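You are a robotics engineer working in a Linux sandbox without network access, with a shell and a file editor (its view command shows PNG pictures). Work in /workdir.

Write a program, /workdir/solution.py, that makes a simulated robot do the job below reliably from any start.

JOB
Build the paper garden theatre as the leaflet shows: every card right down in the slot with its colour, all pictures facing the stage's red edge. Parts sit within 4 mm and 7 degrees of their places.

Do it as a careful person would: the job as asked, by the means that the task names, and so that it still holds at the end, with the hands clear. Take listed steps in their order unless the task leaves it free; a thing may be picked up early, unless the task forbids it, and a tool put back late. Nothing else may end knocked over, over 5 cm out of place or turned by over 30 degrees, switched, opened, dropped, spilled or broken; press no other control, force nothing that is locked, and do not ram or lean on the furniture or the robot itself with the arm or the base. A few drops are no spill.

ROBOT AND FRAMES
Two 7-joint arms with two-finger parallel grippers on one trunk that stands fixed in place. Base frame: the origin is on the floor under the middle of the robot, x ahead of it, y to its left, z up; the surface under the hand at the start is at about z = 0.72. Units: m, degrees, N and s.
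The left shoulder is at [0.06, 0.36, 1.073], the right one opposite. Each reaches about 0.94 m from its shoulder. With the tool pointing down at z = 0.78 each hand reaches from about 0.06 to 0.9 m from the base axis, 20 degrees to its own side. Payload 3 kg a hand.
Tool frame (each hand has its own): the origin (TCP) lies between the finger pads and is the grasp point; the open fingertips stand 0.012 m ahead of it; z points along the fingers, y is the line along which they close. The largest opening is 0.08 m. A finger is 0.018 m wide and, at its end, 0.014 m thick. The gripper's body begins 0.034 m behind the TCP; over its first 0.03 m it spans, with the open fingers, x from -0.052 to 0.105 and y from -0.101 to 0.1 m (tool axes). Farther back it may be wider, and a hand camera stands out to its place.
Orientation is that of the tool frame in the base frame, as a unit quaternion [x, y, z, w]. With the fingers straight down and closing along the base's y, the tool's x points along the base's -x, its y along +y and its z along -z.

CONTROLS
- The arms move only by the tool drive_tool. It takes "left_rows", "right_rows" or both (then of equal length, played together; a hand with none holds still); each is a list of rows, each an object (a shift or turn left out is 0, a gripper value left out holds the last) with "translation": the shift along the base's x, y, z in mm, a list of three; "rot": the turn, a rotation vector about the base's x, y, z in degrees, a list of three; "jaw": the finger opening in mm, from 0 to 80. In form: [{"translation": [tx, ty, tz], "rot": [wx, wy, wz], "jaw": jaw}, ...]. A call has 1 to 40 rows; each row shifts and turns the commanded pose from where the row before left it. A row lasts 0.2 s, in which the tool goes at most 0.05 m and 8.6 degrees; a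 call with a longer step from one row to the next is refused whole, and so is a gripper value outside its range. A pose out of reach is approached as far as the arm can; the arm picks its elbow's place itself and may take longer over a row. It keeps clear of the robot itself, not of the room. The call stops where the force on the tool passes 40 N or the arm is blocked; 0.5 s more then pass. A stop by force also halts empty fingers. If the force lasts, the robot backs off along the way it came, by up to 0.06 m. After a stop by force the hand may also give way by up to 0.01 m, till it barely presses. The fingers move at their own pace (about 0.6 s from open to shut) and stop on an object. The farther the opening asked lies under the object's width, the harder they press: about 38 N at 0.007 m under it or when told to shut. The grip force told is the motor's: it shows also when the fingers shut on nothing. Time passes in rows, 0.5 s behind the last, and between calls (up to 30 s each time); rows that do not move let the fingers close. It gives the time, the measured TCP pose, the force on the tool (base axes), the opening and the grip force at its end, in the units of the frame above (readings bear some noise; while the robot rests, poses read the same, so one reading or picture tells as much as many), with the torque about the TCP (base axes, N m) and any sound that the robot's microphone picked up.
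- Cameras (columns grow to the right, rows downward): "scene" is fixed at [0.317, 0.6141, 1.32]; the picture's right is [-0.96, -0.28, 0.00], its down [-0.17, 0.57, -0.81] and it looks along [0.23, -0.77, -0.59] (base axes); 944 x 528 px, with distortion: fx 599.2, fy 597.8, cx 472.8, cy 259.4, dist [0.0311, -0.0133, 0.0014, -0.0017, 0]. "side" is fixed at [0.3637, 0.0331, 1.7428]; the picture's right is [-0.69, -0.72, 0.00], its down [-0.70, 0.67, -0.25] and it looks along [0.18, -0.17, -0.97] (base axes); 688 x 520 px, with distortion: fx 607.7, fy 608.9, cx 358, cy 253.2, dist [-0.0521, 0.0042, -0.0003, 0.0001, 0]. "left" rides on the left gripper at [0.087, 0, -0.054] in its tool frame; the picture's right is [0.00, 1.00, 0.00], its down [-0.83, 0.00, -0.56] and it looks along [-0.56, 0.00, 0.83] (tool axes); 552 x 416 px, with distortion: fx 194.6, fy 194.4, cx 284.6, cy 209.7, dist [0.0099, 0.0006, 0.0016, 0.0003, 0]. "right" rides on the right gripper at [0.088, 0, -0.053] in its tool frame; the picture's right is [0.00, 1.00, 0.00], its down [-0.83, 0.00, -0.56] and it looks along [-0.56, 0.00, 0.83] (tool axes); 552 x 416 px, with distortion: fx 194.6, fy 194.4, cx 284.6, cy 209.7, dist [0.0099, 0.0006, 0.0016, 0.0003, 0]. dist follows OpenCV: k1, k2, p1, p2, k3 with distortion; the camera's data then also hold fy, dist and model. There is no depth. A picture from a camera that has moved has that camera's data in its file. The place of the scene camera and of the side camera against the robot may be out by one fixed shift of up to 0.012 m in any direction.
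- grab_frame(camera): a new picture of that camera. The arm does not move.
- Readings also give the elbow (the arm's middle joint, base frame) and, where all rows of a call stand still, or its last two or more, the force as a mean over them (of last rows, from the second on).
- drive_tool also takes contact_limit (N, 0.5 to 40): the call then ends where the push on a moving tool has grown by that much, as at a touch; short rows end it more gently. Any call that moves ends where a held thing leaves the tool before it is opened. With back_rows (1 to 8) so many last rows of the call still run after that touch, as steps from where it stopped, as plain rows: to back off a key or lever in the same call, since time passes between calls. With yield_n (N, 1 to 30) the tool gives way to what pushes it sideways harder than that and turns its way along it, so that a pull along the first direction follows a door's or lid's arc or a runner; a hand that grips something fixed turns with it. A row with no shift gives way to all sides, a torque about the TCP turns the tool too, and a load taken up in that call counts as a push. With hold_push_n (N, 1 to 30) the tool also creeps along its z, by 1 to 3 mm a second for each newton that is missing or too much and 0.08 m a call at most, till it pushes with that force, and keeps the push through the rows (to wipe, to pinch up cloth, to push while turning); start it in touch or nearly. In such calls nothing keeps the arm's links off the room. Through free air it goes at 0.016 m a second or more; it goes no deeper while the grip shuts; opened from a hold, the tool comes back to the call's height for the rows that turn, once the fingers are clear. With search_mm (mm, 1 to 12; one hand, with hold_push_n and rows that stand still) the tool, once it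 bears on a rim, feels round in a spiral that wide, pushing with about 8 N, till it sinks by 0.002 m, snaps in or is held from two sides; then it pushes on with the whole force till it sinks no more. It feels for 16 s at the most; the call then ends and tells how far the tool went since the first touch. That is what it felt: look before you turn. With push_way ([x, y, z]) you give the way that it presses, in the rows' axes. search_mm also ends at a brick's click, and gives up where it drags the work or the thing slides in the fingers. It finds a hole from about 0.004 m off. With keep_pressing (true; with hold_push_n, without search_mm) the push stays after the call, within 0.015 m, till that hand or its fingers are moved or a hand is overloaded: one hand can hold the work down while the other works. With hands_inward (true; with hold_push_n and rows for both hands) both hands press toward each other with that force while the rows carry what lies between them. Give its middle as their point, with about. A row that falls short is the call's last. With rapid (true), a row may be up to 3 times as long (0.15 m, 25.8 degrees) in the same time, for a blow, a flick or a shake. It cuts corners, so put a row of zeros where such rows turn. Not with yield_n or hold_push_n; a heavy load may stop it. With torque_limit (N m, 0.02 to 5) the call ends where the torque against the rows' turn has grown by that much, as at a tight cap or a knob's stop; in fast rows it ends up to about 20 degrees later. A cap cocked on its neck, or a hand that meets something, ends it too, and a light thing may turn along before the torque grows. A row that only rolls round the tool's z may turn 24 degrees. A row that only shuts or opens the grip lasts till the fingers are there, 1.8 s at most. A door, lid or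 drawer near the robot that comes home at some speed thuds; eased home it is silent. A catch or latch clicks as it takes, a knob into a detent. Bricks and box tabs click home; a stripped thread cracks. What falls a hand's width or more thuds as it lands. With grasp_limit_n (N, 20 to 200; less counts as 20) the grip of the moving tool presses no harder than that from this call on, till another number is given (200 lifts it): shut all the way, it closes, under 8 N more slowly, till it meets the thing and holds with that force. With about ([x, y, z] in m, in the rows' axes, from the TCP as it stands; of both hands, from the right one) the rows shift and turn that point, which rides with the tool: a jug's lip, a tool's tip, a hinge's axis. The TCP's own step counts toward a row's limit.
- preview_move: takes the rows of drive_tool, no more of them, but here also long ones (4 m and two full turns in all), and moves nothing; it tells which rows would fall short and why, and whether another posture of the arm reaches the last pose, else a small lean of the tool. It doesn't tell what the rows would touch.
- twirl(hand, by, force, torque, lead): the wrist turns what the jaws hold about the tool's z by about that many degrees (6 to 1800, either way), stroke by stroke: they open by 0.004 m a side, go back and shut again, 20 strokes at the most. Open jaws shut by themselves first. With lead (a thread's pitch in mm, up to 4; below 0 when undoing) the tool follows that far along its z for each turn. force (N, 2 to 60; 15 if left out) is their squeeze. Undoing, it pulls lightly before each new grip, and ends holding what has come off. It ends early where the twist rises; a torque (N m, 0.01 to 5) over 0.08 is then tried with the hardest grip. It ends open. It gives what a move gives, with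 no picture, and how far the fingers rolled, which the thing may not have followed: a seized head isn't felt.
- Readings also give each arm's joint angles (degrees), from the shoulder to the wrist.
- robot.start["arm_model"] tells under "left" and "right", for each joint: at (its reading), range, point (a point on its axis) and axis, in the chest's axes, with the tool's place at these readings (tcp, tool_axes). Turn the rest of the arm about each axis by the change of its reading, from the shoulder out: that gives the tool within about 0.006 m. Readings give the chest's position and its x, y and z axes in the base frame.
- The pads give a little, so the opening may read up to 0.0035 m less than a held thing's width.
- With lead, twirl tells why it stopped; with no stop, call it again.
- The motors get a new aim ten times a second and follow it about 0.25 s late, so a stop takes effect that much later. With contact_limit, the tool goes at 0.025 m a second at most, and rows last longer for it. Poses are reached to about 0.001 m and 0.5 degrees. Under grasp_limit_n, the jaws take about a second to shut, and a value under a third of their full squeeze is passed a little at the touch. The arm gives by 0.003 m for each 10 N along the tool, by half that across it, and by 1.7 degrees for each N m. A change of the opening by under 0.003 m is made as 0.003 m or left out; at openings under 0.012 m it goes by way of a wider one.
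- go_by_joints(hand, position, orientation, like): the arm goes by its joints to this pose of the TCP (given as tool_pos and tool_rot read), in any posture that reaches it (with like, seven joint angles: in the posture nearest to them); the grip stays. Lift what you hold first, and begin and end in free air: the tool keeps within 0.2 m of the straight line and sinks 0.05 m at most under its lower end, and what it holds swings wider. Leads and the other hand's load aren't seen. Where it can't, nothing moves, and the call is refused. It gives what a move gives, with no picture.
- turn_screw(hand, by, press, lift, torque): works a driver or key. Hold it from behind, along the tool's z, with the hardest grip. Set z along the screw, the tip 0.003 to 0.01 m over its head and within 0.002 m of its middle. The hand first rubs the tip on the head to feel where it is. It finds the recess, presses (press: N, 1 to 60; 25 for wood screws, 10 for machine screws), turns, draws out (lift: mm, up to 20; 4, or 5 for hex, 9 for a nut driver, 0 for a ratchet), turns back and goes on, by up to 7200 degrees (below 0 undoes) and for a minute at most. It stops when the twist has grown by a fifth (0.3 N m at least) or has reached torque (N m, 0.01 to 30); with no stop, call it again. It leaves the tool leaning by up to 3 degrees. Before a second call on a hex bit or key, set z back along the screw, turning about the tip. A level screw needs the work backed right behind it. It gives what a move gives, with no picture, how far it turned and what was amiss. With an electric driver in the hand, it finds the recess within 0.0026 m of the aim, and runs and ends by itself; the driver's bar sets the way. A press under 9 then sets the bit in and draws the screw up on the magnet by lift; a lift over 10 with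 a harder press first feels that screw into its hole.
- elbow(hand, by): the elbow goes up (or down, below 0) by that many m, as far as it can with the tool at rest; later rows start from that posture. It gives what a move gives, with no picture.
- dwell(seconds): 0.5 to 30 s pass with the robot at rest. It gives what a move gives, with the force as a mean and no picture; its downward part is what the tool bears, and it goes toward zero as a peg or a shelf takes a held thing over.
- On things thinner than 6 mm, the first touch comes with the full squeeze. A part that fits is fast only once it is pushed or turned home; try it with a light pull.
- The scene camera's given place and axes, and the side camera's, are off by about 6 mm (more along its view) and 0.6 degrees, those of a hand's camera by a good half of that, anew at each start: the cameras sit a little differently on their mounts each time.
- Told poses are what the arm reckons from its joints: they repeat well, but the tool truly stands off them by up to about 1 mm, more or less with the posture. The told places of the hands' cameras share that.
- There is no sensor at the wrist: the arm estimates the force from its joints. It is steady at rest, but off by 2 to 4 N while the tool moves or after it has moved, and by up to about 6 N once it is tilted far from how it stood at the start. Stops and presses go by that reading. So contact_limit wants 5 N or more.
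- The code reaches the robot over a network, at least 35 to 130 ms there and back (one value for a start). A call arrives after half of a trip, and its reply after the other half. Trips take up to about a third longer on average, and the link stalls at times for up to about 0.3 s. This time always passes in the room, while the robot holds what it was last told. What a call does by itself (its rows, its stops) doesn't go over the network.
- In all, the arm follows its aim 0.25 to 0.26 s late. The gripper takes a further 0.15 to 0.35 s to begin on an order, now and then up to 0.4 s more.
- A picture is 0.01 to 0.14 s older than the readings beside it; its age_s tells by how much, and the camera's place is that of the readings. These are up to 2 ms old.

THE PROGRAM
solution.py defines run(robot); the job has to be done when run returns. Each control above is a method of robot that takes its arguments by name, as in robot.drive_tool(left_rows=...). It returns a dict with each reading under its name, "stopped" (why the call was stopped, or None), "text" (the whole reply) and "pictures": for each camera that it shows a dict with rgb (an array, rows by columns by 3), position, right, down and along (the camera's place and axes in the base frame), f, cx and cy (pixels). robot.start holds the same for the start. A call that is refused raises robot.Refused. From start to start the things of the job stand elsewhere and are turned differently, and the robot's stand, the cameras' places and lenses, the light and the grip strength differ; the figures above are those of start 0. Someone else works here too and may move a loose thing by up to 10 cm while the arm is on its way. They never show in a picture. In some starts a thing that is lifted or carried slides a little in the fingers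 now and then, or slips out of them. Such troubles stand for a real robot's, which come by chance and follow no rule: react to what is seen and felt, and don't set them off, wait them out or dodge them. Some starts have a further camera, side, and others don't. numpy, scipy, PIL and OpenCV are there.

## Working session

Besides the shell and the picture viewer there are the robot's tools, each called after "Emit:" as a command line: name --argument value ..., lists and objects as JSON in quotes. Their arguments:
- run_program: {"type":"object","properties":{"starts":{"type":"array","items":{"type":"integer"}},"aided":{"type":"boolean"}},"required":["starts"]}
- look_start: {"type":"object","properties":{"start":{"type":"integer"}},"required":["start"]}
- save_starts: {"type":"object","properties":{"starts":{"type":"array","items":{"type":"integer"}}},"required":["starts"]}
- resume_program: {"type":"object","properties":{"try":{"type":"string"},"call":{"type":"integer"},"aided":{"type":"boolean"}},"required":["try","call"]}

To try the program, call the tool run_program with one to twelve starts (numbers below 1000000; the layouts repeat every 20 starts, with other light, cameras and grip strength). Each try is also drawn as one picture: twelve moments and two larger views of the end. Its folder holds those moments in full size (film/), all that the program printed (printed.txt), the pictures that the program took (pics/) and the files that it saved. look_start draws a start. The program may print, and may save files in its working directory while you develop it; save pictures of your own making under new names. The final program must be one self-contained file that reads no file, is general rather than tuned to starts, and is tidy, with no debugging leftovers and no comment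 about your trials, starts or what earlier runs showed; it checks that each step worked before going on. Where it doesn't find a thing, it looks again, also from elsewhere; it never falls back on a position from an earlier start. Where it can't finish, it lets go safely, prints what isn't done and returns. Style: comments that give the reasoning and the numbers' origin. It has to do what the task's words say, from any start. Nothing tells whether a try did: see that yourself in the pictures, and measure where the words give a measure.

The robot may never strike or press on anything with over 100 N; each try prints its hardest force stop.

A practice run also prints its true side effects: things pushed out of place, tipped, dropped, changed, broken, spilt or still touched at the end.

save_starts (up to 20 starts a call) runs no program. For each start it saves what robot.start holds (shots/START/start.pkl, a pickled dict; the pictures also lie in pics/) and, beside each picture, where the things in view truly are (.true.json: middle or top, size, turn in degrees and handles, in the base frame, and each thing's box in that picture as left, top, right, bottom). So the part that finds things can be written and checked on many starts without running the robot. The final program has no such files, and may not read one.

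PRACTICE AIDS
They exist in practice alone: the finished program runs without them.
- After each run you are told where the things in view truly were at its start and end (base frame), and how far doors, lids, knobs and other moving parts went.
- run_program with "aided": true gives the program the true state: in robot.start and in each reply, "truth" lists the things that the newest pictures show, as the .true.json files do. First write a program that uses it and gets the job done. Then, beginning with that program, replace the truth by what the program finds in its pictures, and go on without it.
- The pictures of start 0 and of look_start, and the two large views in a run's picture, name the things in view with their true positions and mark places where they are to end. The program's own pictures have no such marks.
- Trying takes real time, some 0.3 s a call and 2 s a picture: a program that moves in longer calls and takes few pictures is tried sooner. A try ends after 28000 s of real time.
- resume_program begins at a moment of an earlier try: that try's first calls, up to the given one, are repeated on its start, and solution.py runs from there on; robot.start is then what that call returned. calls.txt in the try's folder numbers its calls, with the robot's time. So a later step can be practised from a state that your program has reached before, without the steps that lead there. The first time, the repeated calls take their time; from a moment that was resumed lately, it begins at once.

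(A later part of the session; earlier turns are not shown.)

```bash
cd /workdir; cat src/i_job.py
```

```text
# ---------------------------------------------------------------------------
# The job
# ---------------------------------------------------------------------------

TRIES = 12   # setbacks that one part may have


class Builder(Crew):

    def __init__(self, robot):
        super().__init__(robot)
        self.grips = {}
        self.tasks = []      # parts with their slots; each waits for those after it
        self.wedged = set()  # parts that were in the way and couldn't be moved
        self.attempt = None  # the hand and its pose for the grip or the setting at hand

    def route(self, part, slot):
        """A route that leaves all else alone, or else one that has other cards moved first."""
        if part not in self.grips:
            self.grips[part] = face_grips(part.shape)
        grips = self.grips[part]
        if abs(part.pose[2, 2]) > 0.4 and not self.holder_of(part):
            ground = Relief(self.room.ground(), part.pose[:3, 3])
            grips = joined(grips, edge_grips(part.shape, part.pose, ground), scoop_grips(part.shape, part.pose, grips))
        busy = self.wedged | {task[0] for task in self.tasks}
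        for loose in ([], [other for other in self.room.parts if other.pose is not None and other not in busy]):
            route = Route(self, part, slot, grips, loose)
            if route.holds:
                return route
        raise NoWay(f"there is no way to get the {part.name} from where it is into its slot")

    def clearing(self, route):
        """The task that takes one card out of a route's way: into an empty holder, which
        keeps to the leaflet's order, or failing that into its own slot."""
        room, part = self.room, route.blockers[-1]
        if room.is_home(part) and part.kind != "figure":
            # What rests on it comes off first.
            part = [other for other in [part] + room.of_kind("comb", "sign") if room.is_home(other)][-1]
        slots = [other.holder for other in room.of_kind(part.kind) if other.holder]
        slots.sort(key=lambda slot: distance_between(slot.pose, (part.holder or part.seat).pose))
        for slot in slots + [part.seat]:
            there = Thing("card", part.shape, shift(z=[0, LIFT, 2 * LIFT]) @ room.pose_of(slot))
            if gaps([there], route.needed + [other for other in room.parts if other.pose is not None]).min() > 6:
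                return part, slot
        self.wedged.add(route.blockers[-1])
        raise Trouble(f"there is no place for the {part.name} out of the way")

    def update(self, part, views):
        """Measure a part again; if it isn't where it was, it counts as lost."""
        part.last, part.pose = part.pose, self.measure(part, views, part.pose)
        if part.pose is None:
            raise Trouble(f"the {part.name} is not where it was")

    def update_held(self, hand, views):
        """Measure a part in one hand from the other's views. Held by its faces it can only
        have slid and turned in the pads' plane; held by its edges it may also have tilted."""
        part, spread = hand.part, (12, 0, 12, 0, 40, 0) if hand.width == CARD else (4, 1, 3, 20, 30, 8)
        hopes = hand.tool @ step(np.random.default_rng(2).normal(0, spread, (20000, 6))) @ inverse(hand.grip)
        views = self.screen(views, part)
        hopes = np.r_[part.pose[None], shortlist(part.shape, [hopes], views, 4, 6, 6)]
        where = self.measure(part, views, climb(part.shape, hopes, views, 2.0, (3, 2, 1, 0))[0][0])
        if where is None:
            raise Trouble(f"the {part.name} doesn't show in the {hand.name} hand")
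        part.pose, hand.grip = where, inverse(where) @ hand.tool

    def show(self, hand):
        """Hold a card up to the other hand, to see how it sits in the fingers."""
        self.park(hand.other)
        part, grip = hand.part, hand.grip
        # The other hand gets to where it could point at either face.
        lookers = [pose(np.r_[grip[:2, 3] / 2 + part.shape.middle[:2] / 2, 0], (face @ turn(z=spin))[:3, :3]) @ shift(z=-100)
                   for face in FACES for spin in range(0, 360, 90)]
        (where, _), looker = min(((self.meeting(part, hand, grip, looker), looker) for looker in lookers),
                                 key=lambda way: way[0][1] + 0.3 * way[1][2, 2])
        if where is not None:
            self.travel(hand, where @ grip)
        self.update_held(hand, self.look(hand.other, part, part.pose, part.pose @ looker))
        # Across the pads the fingers know better than the other arm's camera.
        hand.grip = grip @ step(six_of(inverse(grip) @ hand.grip) * (1, 0, 1, 0, 1, 0))
        self.park(hand.other)

    def take(self, part, hold, views):
        """Grip a part where it rests, or where the other hand holds it, and get it clear."""
        hand, giver = hold.hand, hold.hand.other
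        self.attempt = hand, part.pose @ hold.reach
        self.travel(hand, part.pose @ hold.reach @ shift(z=-STANDOFF))
        # One more view from right before the grip makes up for changes since the others.
        views = views + [hand.view()]
        if giver.part:
            self.update_held(giver, views)
        else:
            self.update(part, views)
        goal = part.pose @ hold.reach
        if angle_between(goal, hand.tool) > 10 or distance_between(goal @ shift(z=-STANDOFF), hand.tool) > 15:
            raise Trouble(f"the {part.name} is not quite where it was")
        hand.move(goal @ shift(z=-STANDOFF + 5), jaw=hold.jaw, still=2)
        idle = hand.force
        try:
            self.close_on(part, hold, goal)
        except Trouble:
            self.let_go(hand, hold.span, goal @ shift(z=-STANDOFF))
            raise
        # The pads square the card up to them; what is left is its shift and turn between them.
        hand.grip = hold.grip @ step(six_of(inverse(goal) @ hand.tool) * (1, 0, 1, 0, 1, 0))
        hand.width = hold.width
        if giver.part:
            giver.part, hand.part = None, part
            self.let_go(giver, giver.width, giver.tool @ shift(z=-STANDOFF - 20))
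            self.park(giver)
        else:
            resting, hand.part = part.pose, part
            self.lift(hand, idle)
            if hold.span > hold.width:
                self.swing_in(hand, resting)
            self.step_aside(hand)

    def close_on(self, part, hold, goal):
        """Come in from the standoff and shut the fingers."""
        hand = hold.hand
        touched = hand.feel(goal @ shift(z=-6))
        if not touched and hold.span > CARD:
            # Down to what the card lies on, then back by as much as the arm gave at the touch.
            if hand.feel(goal @ shift(z=3 * (hold.width > CARD)), limit=5.0, pace=1.0):
                hand.move(hand.tool @ shift(z=-1.5), still=2)
        elif touched or hand.feel(goal):
            raise Trouble(f"the fingers met something on their way to the {part.name}")
        hand.shut(hold.span)
        least, most = (width + side * (6 if width > CARD else 1.5) for width, side in ((hold.width, -1), (hold.span, 1)))
        if not least < hand.jaw < most:
            raise Trouble(f"the grip on the {part.name} is {hand.jaw:.1f} mm wide, not {hold.span:.1f}")

    def swing_in(self, hand, resting):
        """Raise a scooped card until it hangs free and lies flat on the pads, then grip firmly."""
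        before, now = (place(where, hand.part.shape.skin)[:, 2].min() for where in (resting, hand.part.pose))
        hand.move(shift(z=max(before - now, 0) + 10) @ hand.tool, pace=4.0)
        hand.set_jaw(0, grasp_limit_n=200)

    def lift(self, hand, idle):
        """Draw a part up. If it jams in its holder, the loose board comes along."""
        start = hand.tool
        hand.move(shift(z=LIFT + 2) @ start, pace=3.0)
        # The joints' friction reads 2 to 4 N against the last move, so end going down, as
        # for the idle reading. One end of the board weighs 7 N.
        hand.move(shift(z=LIFT) @ start, still=2)
        if hand.force[2] > idle[2] - 5:
            return
        # Set the board down again. A touch on the way shows that the part was free after all.
        if self.sink(hand, start, (12, 0)) > 5:
            hand.move(shift(z=LIFT) @ start, pace=3.0)
            return
        name = hand.part.name
        self.let_go(hand, hand.width, start @ shift(z=-STANDOFF))
        raise Trouble(f"the {name} sticks")

    def step_aside(self, hand):
        """A fallen card may reach under another one or through its window, so that it has
        to be drawn out sideways before it goes up."""
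        cards = [part for part in self.room.parts if part.pose is not None and part is not hand.part]
        reach, bearing = np.r_[[(0, 0)], grid([15, 35, 60], np.radians(np.arange(0, 360, 45)))].T
        goals = shift(reach * np.cos(bearing), reach * np.sin(bearing)) @ hand.tool

        def rubbing(which):
            paths = [np.r_[np.linspace(hand.tool, goal, 20), shift(z=np.arange(0, 120, 3)) @ goal] for goal in goals[which]]
            return np.array([np.maximum(2 - self.air(hand, path, cards, 0), 0).sum() for path in paths])

        if rubbing([0])[0] > 2:
            best, _ = cheapest(reach / 20 + 2 * hand.usage(goals).max(1) ** 2, rubbing)
            self.glide(hand, next(glides(hand.tool, goals[best[0]])))

    def let_go(self, hand, width, away):
        hand.part = None
        hand.drive([{"jaw": min(max(opening(width), hand.jaw + 8), 80)}, {}])
        hand.move(away, pace=12.0)
        if hand.jaw > opening(CARD) + 3:
            hand.set_jaw(opening(CARD))

    def sink(self, hand, aim, heights):
        """Lower a part over its place, mending the sideways error at each height on the
        way. Tells how far above its place it ends."""
        for height in heights:
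            if hand.feel(shift(z=height) @ aim):
                break
        return hand.tool[2, 3] - aim[2, 3]

    def rub_in(self, hand, aim, axes, lowest):
        """Work a comb down onto wide cards that lean. Their tops may be 6 mm off, and the
        mouths of its notches catch 4.5 mm; once caught, they follow it back to the middle.
        They also have 1 mm of play along their slots."""
        for along, across in ((2.5, 0.7), (-2.5, -0.7), (4, -0.7), (-4, 0.7), (5.5, 0), (-5.5, 0), (1.5, 1), (-1.5, -1)):
            aside = pose(axes @ (along, 0, across)) @ aim
            # The arm gives 0.3 mm for each N; 5 N are enough to drag a card along.
            height = hand.tool[2, 3] - aim[2, 3] + 0.3 * (hand.force[2] - 5)
            hand.move(shift(z=height) @ aside, pace=1.5)
            if self.sink(hand, aside, (4.0,)) < 5.5:
                return self.sink(hand, aim, (3.5, lowest))
        return hand.tool[2, 3] - aim[2, 3]

    def seat(self, hand, slot, tip, searching):
        """Set the held part into a slot and let go of it."""
        part, entry = hand.part, slot.entry
        aim = lambda: self.room.pose_of(slot) @ tipped(tip) @ hand.grip
        self.attempt = hand, aim()
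        self.travel(hand, shift(z=entry + SAG + 14) @ aim())
        # Cards and fingers may hide the stage; on a second try it has just been checked.
        if slot is part.seat and not self.register([hand.view()]) and not searching:
            raise Trouble("the stage doesn't show where it was")
        # A tipped card would jam when it leans by more than the slot's play; it drops
        # the rest of the way. A tab is in after 4 mm, a notch only in its second half.
        lowest = max(1.0, entry - 1 / np.tan(np.radians(abs(tip) + 0.1)))
        inside = max(entry - 4 if entry <= TAB else 5.0, lowest + 1)
        axes = self.room.pose_of(slot)[:3, :3]
        # The slots take a card from 1 mm off across and 2 mm off along.
        offsets = [(0, 0), (0, 1.2), (0, -1.2), (2.5, 0), (-2.5, 0), (2.5, 1.2), (-2.5, -1.2)]
        for along, across in offsets if searching else offsets[:1]:
            goal = pose(axes @ (along, 0, across)) @ aim()
            height = self.sink(hand, goal, (entry + 9, entry + 5, entry + 2, entry - 3, lowest))
            if slot is part.seat and part.kind == "comb" and inside <= height < 14:
                height = self.rub_in(hand, goal, axes, lowest)
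            if height < inside:
                self.let_go(hand, CARD, shift(z=STANDOFF - 10) @ hand.tool)
                part.pose = self.room.pose_of(slot)
                return
            # If it has slid down in the fingers, it may stand at the slot's bottom after all.
            hand.move(shift(z=height + entry + 5) @ goal, pace=6.0)
            if height > entry + 3:
                break
        raise Trouble(f"the {part.name} doesn't go into its slot")

    def pick(self, part, slot):
        """Look at a resting part and take it. Returns the route; there is none if the part
        is in the slot already, and nothing is taken if others have to be moved first."""
        if part.pose is None:
            self.hunt(part)
        hand, route = None, self.route(part, slot)
        # What a look shows may call for another grip, or for the other hand and its own look.
        for _ in range(2):
            first = route.holds[0]
            if first.hand is not hand and not route.blockers:
                hand = first.hand
                self.park(hand.other)
                views = self.look(hand, part, part.pose, part.pose @ first.reach)
                self.update(part, views)
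                if self.room.sits_in(part, slot):
                    return None
                if distance_between(part.pose, part.last) > 2 or angle_between(part.pose, part.last) > 3:
                    route = self.route(part, slot)
        if not route.blockers:
            self.take(part, route.holds[0], views)
        return route

    def bring(self, part, slot):
        """Bring a part into a slot and see that it sits there, or return a task that has
        to come first."""
        # It isn't known just how a card sits in the fingers after a setback or a scoop.
        unsure = self.holder_of(part) is not None
        if not unsure:
            route = self.pick(part, slot)
            if route and route.blockers:
                return self.clearing(route)
            unsure = route and route.holds[0].span > route.holds[0].width
        if unsure:
            if self.holder_of(part).width == CARD:
                self.show(self.holder_of(part))
            route = self.route(part, slot)
        if route:
            for hold in route.holds[1:]:
                giver = hold.hand.other
                self.park(hold.hand)
                self.travel(giver, hold.meeting @ giver.grip)
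                views = self.look(hold.hand, part, part.pose, part.pose @ hold.grip)
                self.update_held(giver, views)
                self.take(part, hold, views)
            hand = route.holds[-1].hand
            self.seat(hand, slot, route.tip, unsure or slot is not part.seat)
            self.update(part, self.look(hand, part, part.pose, hand.tool))
            if not self.room.sits_in(part, slot):
                off, _, turned = self.room.misplacement(part, slot)
                raise Trouble(f"the {part.name} is {off:.1f} mm and {turned:.1f} degrees off")
        # The combs will set a leaning card upright, and others keep their distance anyway.
        part.pose = self.room.pose_of(slot)
        return None

    def recover(self):
        """After a setback: open empty fingers, and see where the board is."""
        for hand in self.hands:
            if not hand.part and hand.jaw < opening(CARD) - 3:
                hand.move(shift(z=LIFT) @ hand.tool, pace=12.0)
                hand.set_jaw(opening(CARD))
        free = [hand for hand in self.hands if not hand.part]
        self.check_stage(min(free, key=lambda hand: distance_between(hand.tool, self.room.stage.pose)))

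    def build(self):
        """Work through the parts that aren't home, until all are or one has had its tries."""
        setbacks = dict.fromkeys(self.room.parts, 0)
        while True:
            self.tasks = self.tasks or [(part, part.seat) for part in self.room.parts if not self.room.is_home(part)][:1]
            if not self.tasks or setbacks[self.tasks[-1][0]] >= TRIES:
                return
            (part, slot), self.attempt = self.tasks[-1], None
            try:
                first = self.bring(part, slot)
                setbacks[part] += bool(first) / 2
                self.tasks = self.tasks + [first] if first else self.tasks[:-1]
            except Trouble as trouble:
                print(f"{trouble}; looking again")
                setbacks[part] += 2 if isinstance(trouble, NoWay) else 1
                if self.attempt and part.pose is not None:
                    self.attempt[0].failures += [self.attempt[1]] * (2 if isinstance(trouble, NoWay) else 1)
                if isinstance(trouble, NoWay) and len(self.tasks) > 1 and part.pose is not None \
                        and not self.holder_of(part):
                    self.wedged.add(self.tasks.pop()[0])
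                with contextlib.suppress(Trouble):
                    self.recover()

    def set_down(self, hand):
        """Put a part that can't be seated back where it was taken, or gently onto the
        board's free front."""
        part = hand.part
        tools = [part.last @ hand.grip]
        for y, tool in itertools.product((0, -50, 50), (self.room.pose_of(part.seat) @ hand.grip, hand.tool)):
            spot = place(self.room.stage.pose, (-150, y, -STAGE_HEIGHT))
            card = place(tool @ inverse(hand.grip), part.shape.skin)
            tools.append(pose(spot - np.r_[card[:, :2].mean(0), card[:, 2].min()]) @ tool)
        for tool in tools:
            above = shift(z=LIFT + SAG) @ tool
            if np.isfinite(hand.strain(above)) and self.air(hand, above[None])[0] > 3:
                self.travel(hand, above)
                self.sink(hand, tool, (15, 8, -2))
                self.let_go(hand, hand.width, hand.tool @ shift(z=-STANDOFF))
                return

    def finish(self):
        """Leave both hands empty and clear of the work."""
        for hand in sorted(self.hands, key=lambda hand: hand.part is not None):
            try:
                if hand.part:
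                    self.set_down(hand)
                self.park(hand)
            except Trouble as trouble:
                print(trouble)


def run(robot):
    builder = Builder(robot)
    try:
        builder.survey()
        builder.build()
    except Trouble as trouble:
        print(trouble)
    builder.finish()
    left = [part.name for part in builder.room.parts if not builder.room.is_home(part)]
    print("Not done: " + ", ".join(left) if left else "The theatre is built.")
```

```bash
cd /workdir; cat dev/t29.py; cat dev/t20.py; cat dev/t26.py; cat dev/h.py; cat dev/wrap.py dev/drop.py dev/salt.py; ls runs | tail -15
```

```text
exec(open('dev/h.py').read())
# synthetic: a wide card leaning on its neighbour in the holders
class R: start=pickle.load(open('shots/0/start.pkl','rb'))
def desc(r): return '>'.join(f"{h.hand.name[0]}({h.grip[0,3]:.0f},{h.grip[1,3]:.0f},w{h.span:.0f})"+f'k{angle_between(h.grip,h.reach):.0f}' for h in r.holds)+(f'T{r.tip:.0f}' if r.tip else '')+str([b.name for b in r.blockers])
B=Builder(R); parts=B.room.parts
for s in map(int,sys.argv[1:]):
  for name,foot,z,tilt in (('backdrop',83,-7,32),('backdrop',62,-17,19),('green arch',-92,-7,30),('green arch',-92,-7,-30),('yellow arch',24,-7,30)):
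    S=true_stage(s); B.room.__init__(); B.room.parts=parts
    for p in parts: p.pose=None
    B.room.set_stage(S)
    for p in parts: p.pose=home(p.name,S); B.room.add_holder(p)
    for p in parts:
        if p.name==name: break
        p.pose=B.room.pose_of(p.seat)
    p.pose=S@shift(foot,201,z+1)@turn(y=-tilt)@UPRIGHT; B.tasks=[(p,p.seat)]; t=time.time()
    try:
        r=B.route(p,p.seat); o=desc(r)+' z'+str((p.pose@r.holds[0].reach)[:3,2])
        if r.blockers:
            q=r.blockers[-1]; B.tasks.append((q,q.seat))
            try: o+=' then '+desc(B.route(q,q.seat))
            except Trouble: o+=' then NONE'
    except Trouble as e: o='NONE'
    print(s,OFF[s],name,tilt,gaps([Thing('',p.shape,p.pose[None])],[q for q in parts if q is not p]),o,round(time.time()-t),flush=True)
exec(open('dev/h.py').read())
cases=pickle.load(open('dev/cases2.pkl','rb'))
def desc(r): return '>'.join(f"{h.hand.name[0]}({h.grip[0,3]:.0f},{h.grip[1,3]:.0f},w{h.span:.0f})"+f'k{angle_between(h.grip,h.reach):.0f}' for h in r.holds)+(f'T{r.tip:.0f}' if r.tip else '')+str([b.name for b in r.blockers])
for k,((run,s,n),w) in enumerate(cases.items()):
    if k%2!=int(sys.argv[1]): continue
    B,views,part,D=load(run,s,n); part.pose=w; t=time.time(); B.tasks=[(part,part.seat)]
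    own=inverse(B.room.stage.pose)@w
    try:
        r=B.route(part,part.seat); o=desc(r)+' z'+str((w@r.holds[0].reach)[:3,2])
        if r.blockers:
            p,sl=B.clearing(r); o+=f' clear {p.name} to {sl.pose[:3,3]}'
    except Trouble as e: o='NONE '+str(e)[:30]
    print(run,s,n,part.name,place(own,part.shape.middle).round(),'n',own[:3,2],o,f't{time.time()-t:.0f}',flush=True)
exec(open('dev/h.py').read())
# replay of real hunts: every spot dump whose part was in reach of the centre
import re
jobs=[]
for d in sorted(glob.glob('runs/02[3-9]_*')+glob.glob('runs/019_*')):
    prev=None
    for l in open(d+'/log.txt'):
        if 'slipped out' in l and 'PRINT' in l: prev=l
        m=re.search(r'spot (\d+) ([a-z ]+) \[',l)
        if m and prev: jobs.append((int(d[5:8]),int(d.split('start')[1]),int(m[1]),l)); prev=None
for k,(run,s,n,l) in enumerate(jobs):
    if k%2!=int(sys.argv[1]): continue
    B,views,part,D=load(run,s,n); part.last=D['last']; t=time.time()
    views=[v.without(B.room.kit(part),B.room.leaflet) for v in B.screen(views,part)]
    h,m=B.room.spot_fallen(part,D['centre'],views); sh=part.shape
    T=[t for t in D['truth'] if part.name.split()[-1] in t['name']]
    best=best_apart(sh,h,m,4,sh.span/3); ms=merit(sh,best,views)
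    off=[round(min([norm(1000*np.array(t['centre'])-place(b,sh.middle)) for t in T] or [-1])) for b in best]
    print(run,s,n,part.name,'off',off,ms.round(2),'tilt',round(arccos(best[0][2,1])),l[l.find('tilt'):][:8].strip(),'was',re.search(r'\[(\d\.\d+)',l)[1],f't{time.time()-t:.0f}',flush=True)
import sys,pickle,time,os,glob
for f in sorted(glob.glob('/workdir/src/[a-z]_*.py')): exec(compile(open(f).read(),f,'exec'))
np.set_printoptions(precision=2,suppress=True,linewidth=200)
def save(name,rgb): cv2.imwrite(f'/workdir/v/{name}.png',np.clip(rgb,0,255).astype(np.uint8)[...,::-1])
def L(run,s,n): return pickle.load(open(f'/workdir/runs/{run:03d}_start{s}/{n}.pkl','rb'))
OFF={0:(0,0),1:(150,100),13:(150,100),2:(100,-100),3:(150,-50),4:(50,50),10:(50,50),5:(50,0),19:(50,0),6:(50,-50),7:(-50,0),8:(-50,-50),16:(-50,-50),9:(50,-100),11:(0,100),12:(0,100),14:(-50,100),15:(0,-100),17:(0,50),18:(150,50)}
def true_stage(s): o=OFF[s%20]; return shift(610+o[0],-120+o[1],743)
HOME={'bird':(-70,-208),'tree':(5,-140),'butterfly':(-70,-276),'lupin':(-145,-344),'tulip':(-145,-208),'daisy':(-145,-276),'watering can':(-70,-344),'toadstool':(-70,-140),'rose':(-145,-140),'gate':(5,-208),'backdrop':(82,200),'green arch':(-92,200),'yellow arch':(24,200),'purple arch':(-150,200),'pink arch':(-34,200),'right comb':(-30,315),'left comb':(-30,360),'sign':(75,-290)}
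def home(n,S): return S@shift(*HOME[n],-17)@(turn(z=90) if 'comb' in n else np.eye(4))@UPRIGHT
def V(run,s,n,h,M=None,things=()):
    p=L(run,s,n); hp=p[h+'_hand']; T=pose(1000*np.array(hp[0]),Rotation.from_quat(hp[1]).as_matrix())
    v=View(p,T); v.jaw=hp[2]*1000
    if M is not None: v.pose=v.anchor@M[0]; v.white=M[1]
    return v.cover(gripper(T,v.jaw)[:-1]+list(things))
_VI=View.__init__
def _vi(s,picture,tool):
    _VI(s,picture,tool); s.picture=picture
View.__init__=_vi
def _rgb(s):
    p=s.picture; f,cx,cy=p['f'],p['cx'],p['cy']
    maps=cv2.initUndistortRectifyMap(np.array([[f,0,cx],[0,p.get('fy',f),cy],[0,0,1]]),np.array(p['dist'],float),None,np.array([[2*f,0,2*cx],[0,2*f,2*cy],[0,0,1]]),s.size.tolist(),cv2.CV_32FC1)
    return cv2.remap(np.ascontiguousarray(p['rgb']),*maps,cv2.INTER_CUBIC)
View.rgb=property(_rgb)
def overlay(v,things,col=(0,255,255),gain=1.0,im=None):
    if im is None: im=np.clip(v.rgb*gain,0,255).astype(np.uint8)
    for t in things:
        for r in t.shape.rings:
            c=place(inverse(v.pose)@t.pose,np.c_[r,np.full(len(r),t.shape.faces[1])])
            if c[:,2].min()>10: cv2.polylines(im,[np.int32(8*(c[:,:2]/c[:,2:]*v.f+v.centre))],True,col,1,cv2.LINE_AA,shift=3)
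    return im

import glob as _g
def load(run,s,n):
    """A Builder and the views of dump n."""
    d=f'/workdir/runs/{run:03d}_start{s}/'; D=pickle.load(open(_g.glob(d+f'm{n:03d}_*.pkl')[0],'rb'))
    class R: start=pickle.load(open('/workdir/shots/0/start.pkl','rb'))
    B=Builder(R); B.room.set_stage(D['stage'])
    for p in B.room.parts: p.pose=D['parts'][p.name]
    for half,w in D['holders']: B.room.fittings.append(Thing('holder',(Block(-half,half,0,HOLDER,-8,8) if np.ndim(half)==0 else Block(half[0],half[2],half[1],half[3],-8,8)),where=w))
    for p in B.room.parts: p.holder=Slot(*D['homes'][p.name]) if D.get('homes',{}).get(p.name) else Slot(inverse(D['stage'])@home(p.name,D['stage']),HOLDER)
    views=[]
    for q,w in zip(D['views'],D['poses']):
        v=View(dict(q['cam'],rgb=cv2.imread(d+f"p{q['n']:03d}.png")[...,::-1]),q['tool']); v.pose=w; v.white=q['white']; v.fixed=gripper(q['tool'],q['jaw'])[:-1]+gripper(*q['other']); v.n=q['n']; views.append(v)
    part=next((p for p in B.room.parts if p.name==D.get('part')),None)
    return B,views,part,D
def crops(views,things,centre,half=200,gain=1.3):
    out=[]
    for v in views:
        c=place(inverse(v.pose),centre); px=np.int32(np.clip(c[:2]/c[2]*v.f+v.centre,half,v.size-half))
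        out.append(overlay(v,things,gain=gain)[px[1]-half:px[1]+half,px[0]-half:px[0]+half])
    return np.hstack(out)


# ===== development wrapper =====
import pickle, time, traceback
np.set_printoptions(precision=1, suppress=True, linewidth=220)
LOG = open('log.txt', 'w'); JLOG = open('joints.txt', 'w'); T0 = time.time(); G = {'n': 0, 'truth': [], 'clock': 0, 'calls': 0, 'pics': 0}
def P(*a): print(f"[{G['calls']} {G['clock']:.0f}s {time.time()-T0:.0f}r]", *a, file=LOG, flush=True)
_print = print
def print(*a, **k):
    if k: return _print(*a, **k)
    P('PRINT', *a); _print(*a)
class Spy:
    def __init__(s, r): s.r = r; s.start = r.start; s.Refused = r.Refused
    def __getattr__(s, n):
        def call(**k):
            if n == 'drive_tool': inject(s, k)
            r = getattr(s.r, n)(**k); G['calls'] += 1; G['clock'] = r.get('clock', G['clock'])
            if r.get('truth'): G['truth'] = r['truth']
            if r.get('stopped') or r.get('sound'):
                h = 'left' if 'left_rows' in k else 'right'
                P('STOP', h, (r['stopped'] or '')[:95], r.get('sound'), np.array(r[h+'_tool_pos'])*1000, r[h+'_wrist_force'], r[h+'_grip_width'])
            if n in ('drive_tool', 'elbow'):
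                for h in ('left', 'right'):
                    if h+'_rows' in k or k.get('hand') == h: _print(G['calls'], n[0], h[0], *np.round(1000*np.array(r[h+'_tool_pos'])), *r[h+'_tool_rot'], *r[h+'_joint angles'], *r[h+'_wrist_force'], file=JLOG, flush=True)
            G['last'] = r; G.setdefault('joints', {}).update({h: r[h+'_joint angles'] for h in ('left', 'right') if h+'_joint angles' in r})
            return r
        return call
def inject(spy, k): pass
def truth_of(part, near):
    key = part.name.split()[-1].replace('sign', 'pedi')
    T = [t for t in G['truth'] if key in t['name']]
    if not T: return ''
    t = min(T, key=lambda t: norm(1000*np.array(t['centre'])-near))
    return f"err {near-1000*np.array(t['centre'])} true yaw {t['yaw']} tilt {t['tilt']} z {t['foot_top_z']}"
def around(cls, name, after):
    f = getattr(cls, name)
    def g(self, *a, **k):
        out = f(self, *a, **k); after(self, out, *a, **k); return out
    setattr(cls, name, g)
def dump(self, tag, views, **more):
    G['n'] += 1
    pickle.dump(dict(views=[v.dev for v in views], poses=[v.pose for v in views], stage=self.room.stage.pose,
        parts={p.name: p.pose for p in self.room.parts}, homes={p.name: p.holder and tuple(p.holder) for p in self.room.parts}, holders=[(np.r_[f.shape.low, f.shape.high], f.pose) for f in self.room.fittings[1:]], truth=G['truth'], **more), open(f"m{G['n']:03d}_{tag}.pkl", 'wb'))
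    return G['n']
def a_view(self, v):
    p = dict(G['last']['pictures'][self.name]); G['pics'] += 1
    cv2.imwrite(f"p{G['pics']:03d}.png", p.pop('rgb')[..., ::-1])
    v.dev = dict(n=G['pics'], cam=p, hand=self.name, tool=self.tool, jaw=self.jaw, white=self.white, other=(self.other.tool, self.other.jaw))
around(Hand, 'view', a_view)
def a_measure(self, out, part, views, guess):
    w = guess if out is None else out
    e, c, vis = rate(part.shape, w[None], views); n = dump(self, 'measure', views, part=part.name, guess=guess, out=out)
    P('  measure', n, part.name, 'NONE' if out is None else six_of(inverse(guess) @ out), f'e{e[0]:.2f} c{c[0]:.2f} v{vis[0]:.2f}', [round(float(merit(part.shape, w[None], [v])[0]), 2) for v in views], truth_of(part, place(w, part.shape.middle)))
around(Crew, 'measure', a_measure)
_register = Crew.register
def a_register(self, views, reach=36):
    s = self.room.stage; before = s.pose; ok = False
    try: ok = _register(self, views, reach); return ok
    finally:
        n = dump(self, 'register', views)
        P('  register', n, ok, np.round(six_of(s.pose), 2).tolist(), np.round(six_of(inverse(before) @ s.pose), 1).tolist(), f'e{rate(s.shape, s.pose[None], views)[0][0]:.2f}')
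Crew.register = a_register
_spot = Room.spot_fallen
def a_spot(self, part, centre, views):
    poses, merits = _spot(self, part, centre, views)
    class Me: room = self
    n = dump(Me, 'spot', views, part=part.name, centre=centre, last=part.last, guess=poses[0])
    P('  spot', n, part.name, np.round(merits[:5], 2).tolist(), truth_of(part, place(poses[0], part.shape.middle)))
    return poses, merits
Room.spot_fallen = a_spot
around(Crew, 'find_stage', lambda self, out: P('stage', six_of(self.room.stage.pose)))
around(Crew, 'calibrate', lambda self, out, hand, views: P('calib', dump(self, 'calib', views), hand.name, len(views), np.round(six_of(inverse(views[0].told_mount) @ hand.mount), 2).tolist(), np.round(six_of(self.room.stage.pose), 2).tolist(), np.round(hand.white, 2).tolist()))
around(Crew, 'find_standing', lambda self, out, group, views: P('standing', dump(self, 'standing', views), len(views), [(p.name[:5], None if p.pose is None else (inverse(self.room.stage.pose) @ p.pose)[:2, 3].round().tolist()) for p in group]))
_route = Builder.route
def a_route(self, part, slot):
    t = time.process_time(); hand = self.holder_of(part)
    n = dump(self, 'route', [], part=part.name, slot=tuple(slot), held=hand and (hand.name, hand.grip, hand.width), tools=[h.tool for h in self.hands])
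    try: r = _route(self, part, slot)
    except Trouble: P('noroute', n, part.name); raise
    P('route', part.name, ' > '.join(f"{h.hand.name}({h.grip[0,3]:.0f},{h.grip[1,3]:.0f}) z{h.grip[:3,2]} w{h.span:.0f} k{angle_between(h.grip, h.reach):.0f}" for h in r.holds), f'T{r.tip:.0f}', n, 'blockers', [b.name for b in r.blockers], f'{time.process_time()-t:.0f}cpu')
    return r
Builder.route = a_route
around(Builder, 'take', lambda self, out, part, hold, views: P('  took', part.name, f'jaw {hold.hand.jaw:.1f}', six_of(inverse(hold.grip) @ hold.hand.grip), G['last'][hold.hand.name+'_joint angles'], truth_of(part, place(part.pose, part.shape.middle))))
_lift = Builder.lift
def a_lift(self, hand, idle):
    try: _lift(self, hand, idle)
    finally: P('  lift', idle, hand.force)
Builder.lift = a_lift
around(Builder, 'sink', lambda self, out, hand, aim, heights: P('  sink', f'{out:.1f}', (hand.tool-aim)[:2, 3], G['last'][hand.name+'_wrist_force'], truth_of(hand.part, place(hand.part.pose, hand.part.shape.middle))))
around(Builder, 'bring', lambda self, out, part, slot: P('CLEAR' if out else 'HOME' if slot is part.seat else 'PARKED', part.name, out and out[0].name))
_order = Hand.order
def a_order(self, control, **k):
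    before = self.elbow
    out = _order(self, control, **k)
    if 'by' in k: P('  elbow', self.name, before, self.elbow, G['last'][self.name+'_joint angles'])
    return out
Hand.order = a_order
around(Crew, 'unwind', lambda self, out, hand: P('UNWIND', hand.name, out, hand.joints))
_travel = Crew.travel
def a_travel(self, hand, goal):
    start = hand.tool
    try: _travel(self, hand, goal)
    except Trouble as t:
        if 'slipped' not in str(t):
            P('  TRAVEL', t, six_of(start), six_of(goal), six_of(hand.tool), G['joints'].get(hand.name), hand.force, (G['last'].get('text') or '')[:300].replace('\n', ' '))
            dump(self, 'travel', [], hand=hand.name, start=start, goal=goal, tools=[h.tool for h in self.hands], jaws=[h.jaw for h in self.hands], held=hand.part and hand.part.name, grip=hand.grip, lasts={p.name: p.last for p in self.room.parts})
        raise
Crew.travel = a_travel
_run = run
def run(robot):
    try: _run(Spy(robot))
    except Exception:
        P(traceback.format_exc()); _print(traceback.format_exc()[-600:])
    import resource; P('END', resource.getrusage(0).ru_maxrss // 1024, 'MB', round(time.process_time()), 'cpu')

# ===== injected drops (development only) =====
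def inject(spy, k):
    B = G.get('B')
    if not B: return
    if 'dice' not in G: G['dice'] = np.random.default_rng(int(spy.start['pictures']['scene']['rgb'][::7, ::7].sum()) + SALT); G['plan'] = {}
    dice = G['dice']
    for h in B.hands:
        rows = k.get(h.name + '_rows')
        if not rows or not h.part or h.width > CARD or 'contact_limit' in k: continue
        run = np.cumsum([norm(np.array(r.get('translation', [0, 0, 0]))) for r in rows])
        if h.part.name not in G['plan']: G['plan'][h.part.name] = dice.uniform(30, 300) if dice.random() < DROP_P.get(h.part.name, DROP_P[h.part.kind]) else 1e9
        left = G['plan'][h.part.name]; G['plan'][h.part.name] -= run[-1]
        if left < run[-1]:
            i = max(int(np.searchsorted(run, left)) - 2, 0); G['plan'][h.part.name] = 1e9
            spy.r.drive_tool(**{h.name + '_rows': rows[:i] + [dict(rows[i], jaw=9)] + rows[i + 1:i + 4]}); G['calls'] += 1
            k[h.name + '_rows'] = [{'jaw': 0}]; P('INJECT', h.part.name)
            if h.part.name in AGAIN and dice.random() < 0.5: G['plan'][h.part.name] = dice.uniform(600, 1200)
_init = Builder.__init__
def a_init(self, robot): _init(self, robot); G['B'] = self
Builder.__init__ = a_init
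def dev_build(self):
    """Go on with the other parts where one has had its tries."""
    global TRIES
    TRIES = 7
    skip = set(); home = self.room.is_home
    while True:
        self.room.is_home = lambda part: part in skip or home(part)
        _build(self)
        self.room.is_home = home
        if not self.tasks: return
        part = self.tasks[0][0]; skip.add(part); P('GIVEUP', part.name)
        for hand in self.hands:
            if hand.part:
                with contextlib.suppress(Trouble): self.set_down(hand)
                if hand.part: return
        for p, _ in self.tasks: p.last = None
        self.tasks = []
_build = Builder.build
Builder.build = dev_build
SALT = 2; DROP_P = dict(figure=0.2, wide=0.25, comb=0.25, sign=0.4, backdrop=1.0); AGAIN = (); SCOOP = 0.0
024_start125
024_start129
024_start131
025_start142
025_start146
025_start148
025_start151
025_start153
025_start154
026_start160
026_start163
026_start164
026_start167
026_start169
026_start177
```

```bash
cd /workdir; nproc; (OMP_NUM_THREADS=1 python3 dev/t29.py 0 > /tmp/t29a.txt 2>&1 &) ; OMP_NUM_THREADS=1 python3 dev/t29.py 13 ; sleep 20; cat /tmp/t29a.txt
```

```text
2
13 (150, 100) backdrop 32 [-1.23] r(69,100,w3)k0['yellow arch'] z[ 0.26  0.87 -0.42] then NONE 14
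13 (150, 100) backdrop 19 [-1.44] l(-61,109,w3)k0['yellow arch'] z[ 0.28 -0.5  -0.82] then NONE 8
13 (150, 100) green arch 30 [-1.36] r(38,109,w3)k0['purple arch'] z[ 0.5   0.   -0.87] then NONE 20
13 (150, 100) green arch -30 [-1.36] l(-69,112,w3)k0['pink arch'] z[-0.43 -0.5  -0.75] then NONE 17
13 (150, 100) yellow arch 30 [-1.36] r(69,103,w3)k0['pink arch'] z[ 0.35  0.71 -0.61] then NONE 16
0 (0, 0) backdrop 32 [-1.23] r(69,97,w3)k0['yellow arch'] z[ 0.26  0.87 -0.42] then NONE 26
0 (0, 0) backdrop 19 [-1.44] r(0,109,w3)k0['yellow arch'] z[ 0.33  0.   -0.95] then NONE 15
0 (0, 0) green arch 30 [-1.36] r(0,109,w3)k0['purple arch'] z[ 0.5   0.   -0.87] then NONE 19
0 (0, 0) green arch -30 [-1.36] r(0,109,w8)k20['pink arch'] z[-0.17  0.   -0.98] then NONE 22
0 (0, 0) yellow arch 30 [-1.36] l(-58,51,w28)k0>r(23,112,w3)k0[] z[-0.64  0.   -0.77] 10
```

```bash
cd /workdir; grep -h "slipped out" runs/02[0-5]_*/log.txt | grep PRINT | wc -l; for d in runs/02[0-5]_*; do echo $d $(grep -c INJECT $d/log.txt) $(grep "PRINT" $d/log.txt | grep -c "slipped out") $(grep "PRINT" $d/log.txt | grep "slipped out" | sed 's/.*PRINT the //; s/ slipped.*//' | tr '\n' ','); done
```

```text
35
runs/020_start107 0
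runs/021_start107 0
runs/022_start107 0
runs/023_start107 0 0
runs/023_start108 0 3 daisy,toadstool,toadstool,
runs/023_start112 0 0
runs/023_start113 0 0
runs/023_start116 0 1 toadstool,
runs/023_start118 0 2 gate,backdrop,
runs/024_start120 5 5 butterfly,lupin,backdrop,green arch,purple arch,
runs/024_start125 5 6 bird,tulip,daisy,toadstool,gate,green arch,
runs/024_start129 8 8 daisy,rose,gate,backdrop,green arch,right comb,left comb,sign,
runs/024_start131 7 7 butterfly,tulip,toadstool,rose,green arch,pink arch,left comb,
runs/025_start142 0 0
runs/025_start146 0 2 watering can,yellow arch,
runs/025_start148 0 0
runs/025_start151 0 0
runs/025_start153 0 0
runs/025_start154 0 1 daisy,grep: runs/020_start107/log.txt: No such file or directory
grep: runs/020_start107/log.txt: No such file or directory
grep: runs/020_start107/log.txt: No such file or directory
grep: runs/021_start107/log.txt: No such file or directory
grep: runs/021_start107/log.txt: No such file or directory
grep: runs/021_start107/log.txt: No such file or directory
grep: runs/022_start107/log.txt: No such file or directory
grep: runs/022_start107/log.txt: No such file or directory
grep: runs/022_start107/log.txt: No such file or directory
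```

```bash
cd /workdir; for s in 167 164 169; do echo == $s; grep -n "spot\|slipped\|GIVEUP\|not to be found\|no way" runs/026_start$s/log.txt | cut -c1-220 | head -50; done
```

```text
== 167
41:[193 364s 497r] PRINT the butterfly slipped out of the right hand; looking again
43:[218 405s 546r]   spot 26 butterfly [0.74, 0.74, 0.74, 0.74, 0.73] err [-0.4 -0.5  1.5] true yaw -90.0 tilt 65 z [0.717, 0.773]
120:[486 872s 1115r] PRINT the gate slipped out of the right hand; looking again
122:[509 909s 1161r]   spot 73 gate [0.52, 0.52, 0.52, 0.52, 0.52] err [-22.  192.7 -16.4] true yaw -90.0 tilt 12 z [0.743, 0.789]
127:[549 987s 1236r]   spot 78 gate [0.46, 0.46, 0.46, 0.46, 0.46] err [ 89.3 163.7 -35.1] true yaw -90.0 tilt 12 z [0.743, 0.789]
131:[590 1065s 1305r]   spot 82 gate [0.62, 0.61, 0.61, 0.61, 0.61] err [-175.6    3.4   -9.2] true yaw -90.0 tilt 12 z [0.743, 0.789]
138:[628 1145s 1371r]   spot 87 gate [0.42, 0.41, 0.55, 0.4, 0.39] err [ 33.2 -26.6 -27.3] true yaw -90.0 tilt 12 z [0.743, 0.789]
144:[674 1242s 1448r]   spot 92 gate [0.43, 0.43, 0.43, 0.42, 0.42] err [ -7.5 262.7 -21.8] true yaw -90.0 tilt 12 z [0.743, 0.789]
151:[725 1342s 1542r]   spot 96 gate [0.45, 0.3, 0.42, 0.42, 0.42] err [-159.6    1.2  -13.8] true yaw -90.0 tilt 12 z [0.743, 0.789]
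157:[762 1425s 1626r]   spot 101 gate [0.46, 0.46, 0.45, 0.45, 0.45] err [-163.8 -110.3  -40.8] true yaw -90.0 tilt 12 z [0.743, 0.789]
163:[778 1472s 1670r] PRINT there is no way to get the gate from where it is into its slot; looking again
166:[782 1491s 1695r] PRINT there is no way to get the gate from where it is into its slot; looking again
169:[786 1512s 1725r] PRINT there is no way to get the gate from where it is into its slot; looking again
171:[790 1534s 1737r] GIVEUP gate
179:[807 1568s 1766r] PRINT the backdrop slipped out of the right hand; looking again
186:[840 1618s 1819r]   spot 117 backdrop [0.54, 0.53, 0.53, 0.53, 0.52] err [-0.7  0.8  2.3] true yaw -93.0 tilt 28 z [0.737, 0.846]
204:[901 1741s 1914r] PRINT the green arch slipped out of the right hand; looking again
208:[932 1796s 1963r]   spot 128 green arch [0.65, 0.65, 0.65, 0.64, 0.64] err [ 0.6 -0.6  1. ] true yaw -90.0 tilt 20 z [0.726, 0.833]
== 164
50:[257 448s 662r] PRINT the lupin slipped out of the right hand; looking again
53:[279 480s 706r]   spot 30 lupin [1.03, 1.03, 1.03, 1.03, 1.02] err [-0.4  0.5  1.3] true yaw 163.0 tilt 90 z [0.726, 0.729]
73:[332 636s 917r] PRINT the toadstool slipped out of the right hand; looking again
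76:[354 668s 959r]   spot 42 toadstool [0.73, 0.72, 0.72, 0.72, 0.72] err [-0.7  0.1 -0. ] true yaw -90.0 tilt 0 z [0.726, 0.773]
158:[632 1161s 1589r] PRINT the backdrop slipped out of the left hand; looking again
160:[659 1203s 1644r]   spot 88 backdrop [0.37, 0.36, 0.51, 0.36, 0.35] err [-0.3 -1.9 -3.1] true yaw -90.0 tilt 0 z [0.726, 0.839]
165:[701 1289s 1717r]   spot 93 backdrop [0.43, 0.42, 0.4, 0.4, 0.4] err [  10.5 -146.6   73.9] true yaw -90.0 tilt 0 z [0.726, 0.839]
170:[741 1360s 1786r]   spot 98 backdrop [0.43, 0.42, 0.57, 0.42, 0.56] err [-1.   0.4 -2.8] true yaw -90.0 tilt 0 z [0.726, 0.839]
229:[939 1715s 2103r] PRINT the right comb slipped out of the left hand; looking again
232:[963 1754s 2152r]   spot 134 right comb [0.81, 0.81, 0.81, 0.81, 0.81] err [-0.3 -0.8  0.7] true yaw 1.0 tilt 0 z [0.738, 0.77]
== 169
119:[472 762s 1156r] PRINT the backdrop slipped out of the right hand; looking again
121:[495 797s 1197r]   spot 69 backdrop [0.36, 0.36, 0.49, 0.3, 0.27] err [-1.5  2.3 -2.2] true yaw -90.0 tilt 0 z [0.726, 0.839]
123:[521 858s 1253r]   spot 71 backdrop [0.41, 0.56, 0.55, 0.39, 0.52] err [-2.1  1.2 -1.2] true yaw -90.0 tilt 0 z [0.726, 0.839]
165:[651 1093s 1461r] PRINT the purple arch slipped out of the right hand; looking again
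167:[677 1131s 1507r]   spot 98 purple arch [0.76, 0.76, 0.75, 0.75, 0.75] err [-2.3  0.4  1.1] true yaw -98.0 tilt 68 z [0.726, 0.771]
201:[799 1395s 1769r] PRINT the right comb slipped out of the right hand; looking again
204:[824 1436s 1816r]   spot 117 right comb [0.87, 0.87, 0.87, 0.87, 0.87] err [-0.4  0.8  0.7] true yaw 0.0 tilt 0 z [0.726, 0.758]
229:[888 1567s 1936r] PRINT the left comb slipped out of the right hand; looking again
232:[913 1607s 1981r]   spot 129 left comb [0.75, 0.75, 0.74, 0.74, 0.74] err [-16.3 266.4 -82.7] true yaw 0.0 tilt 0 z [0.823, 0.855]
```

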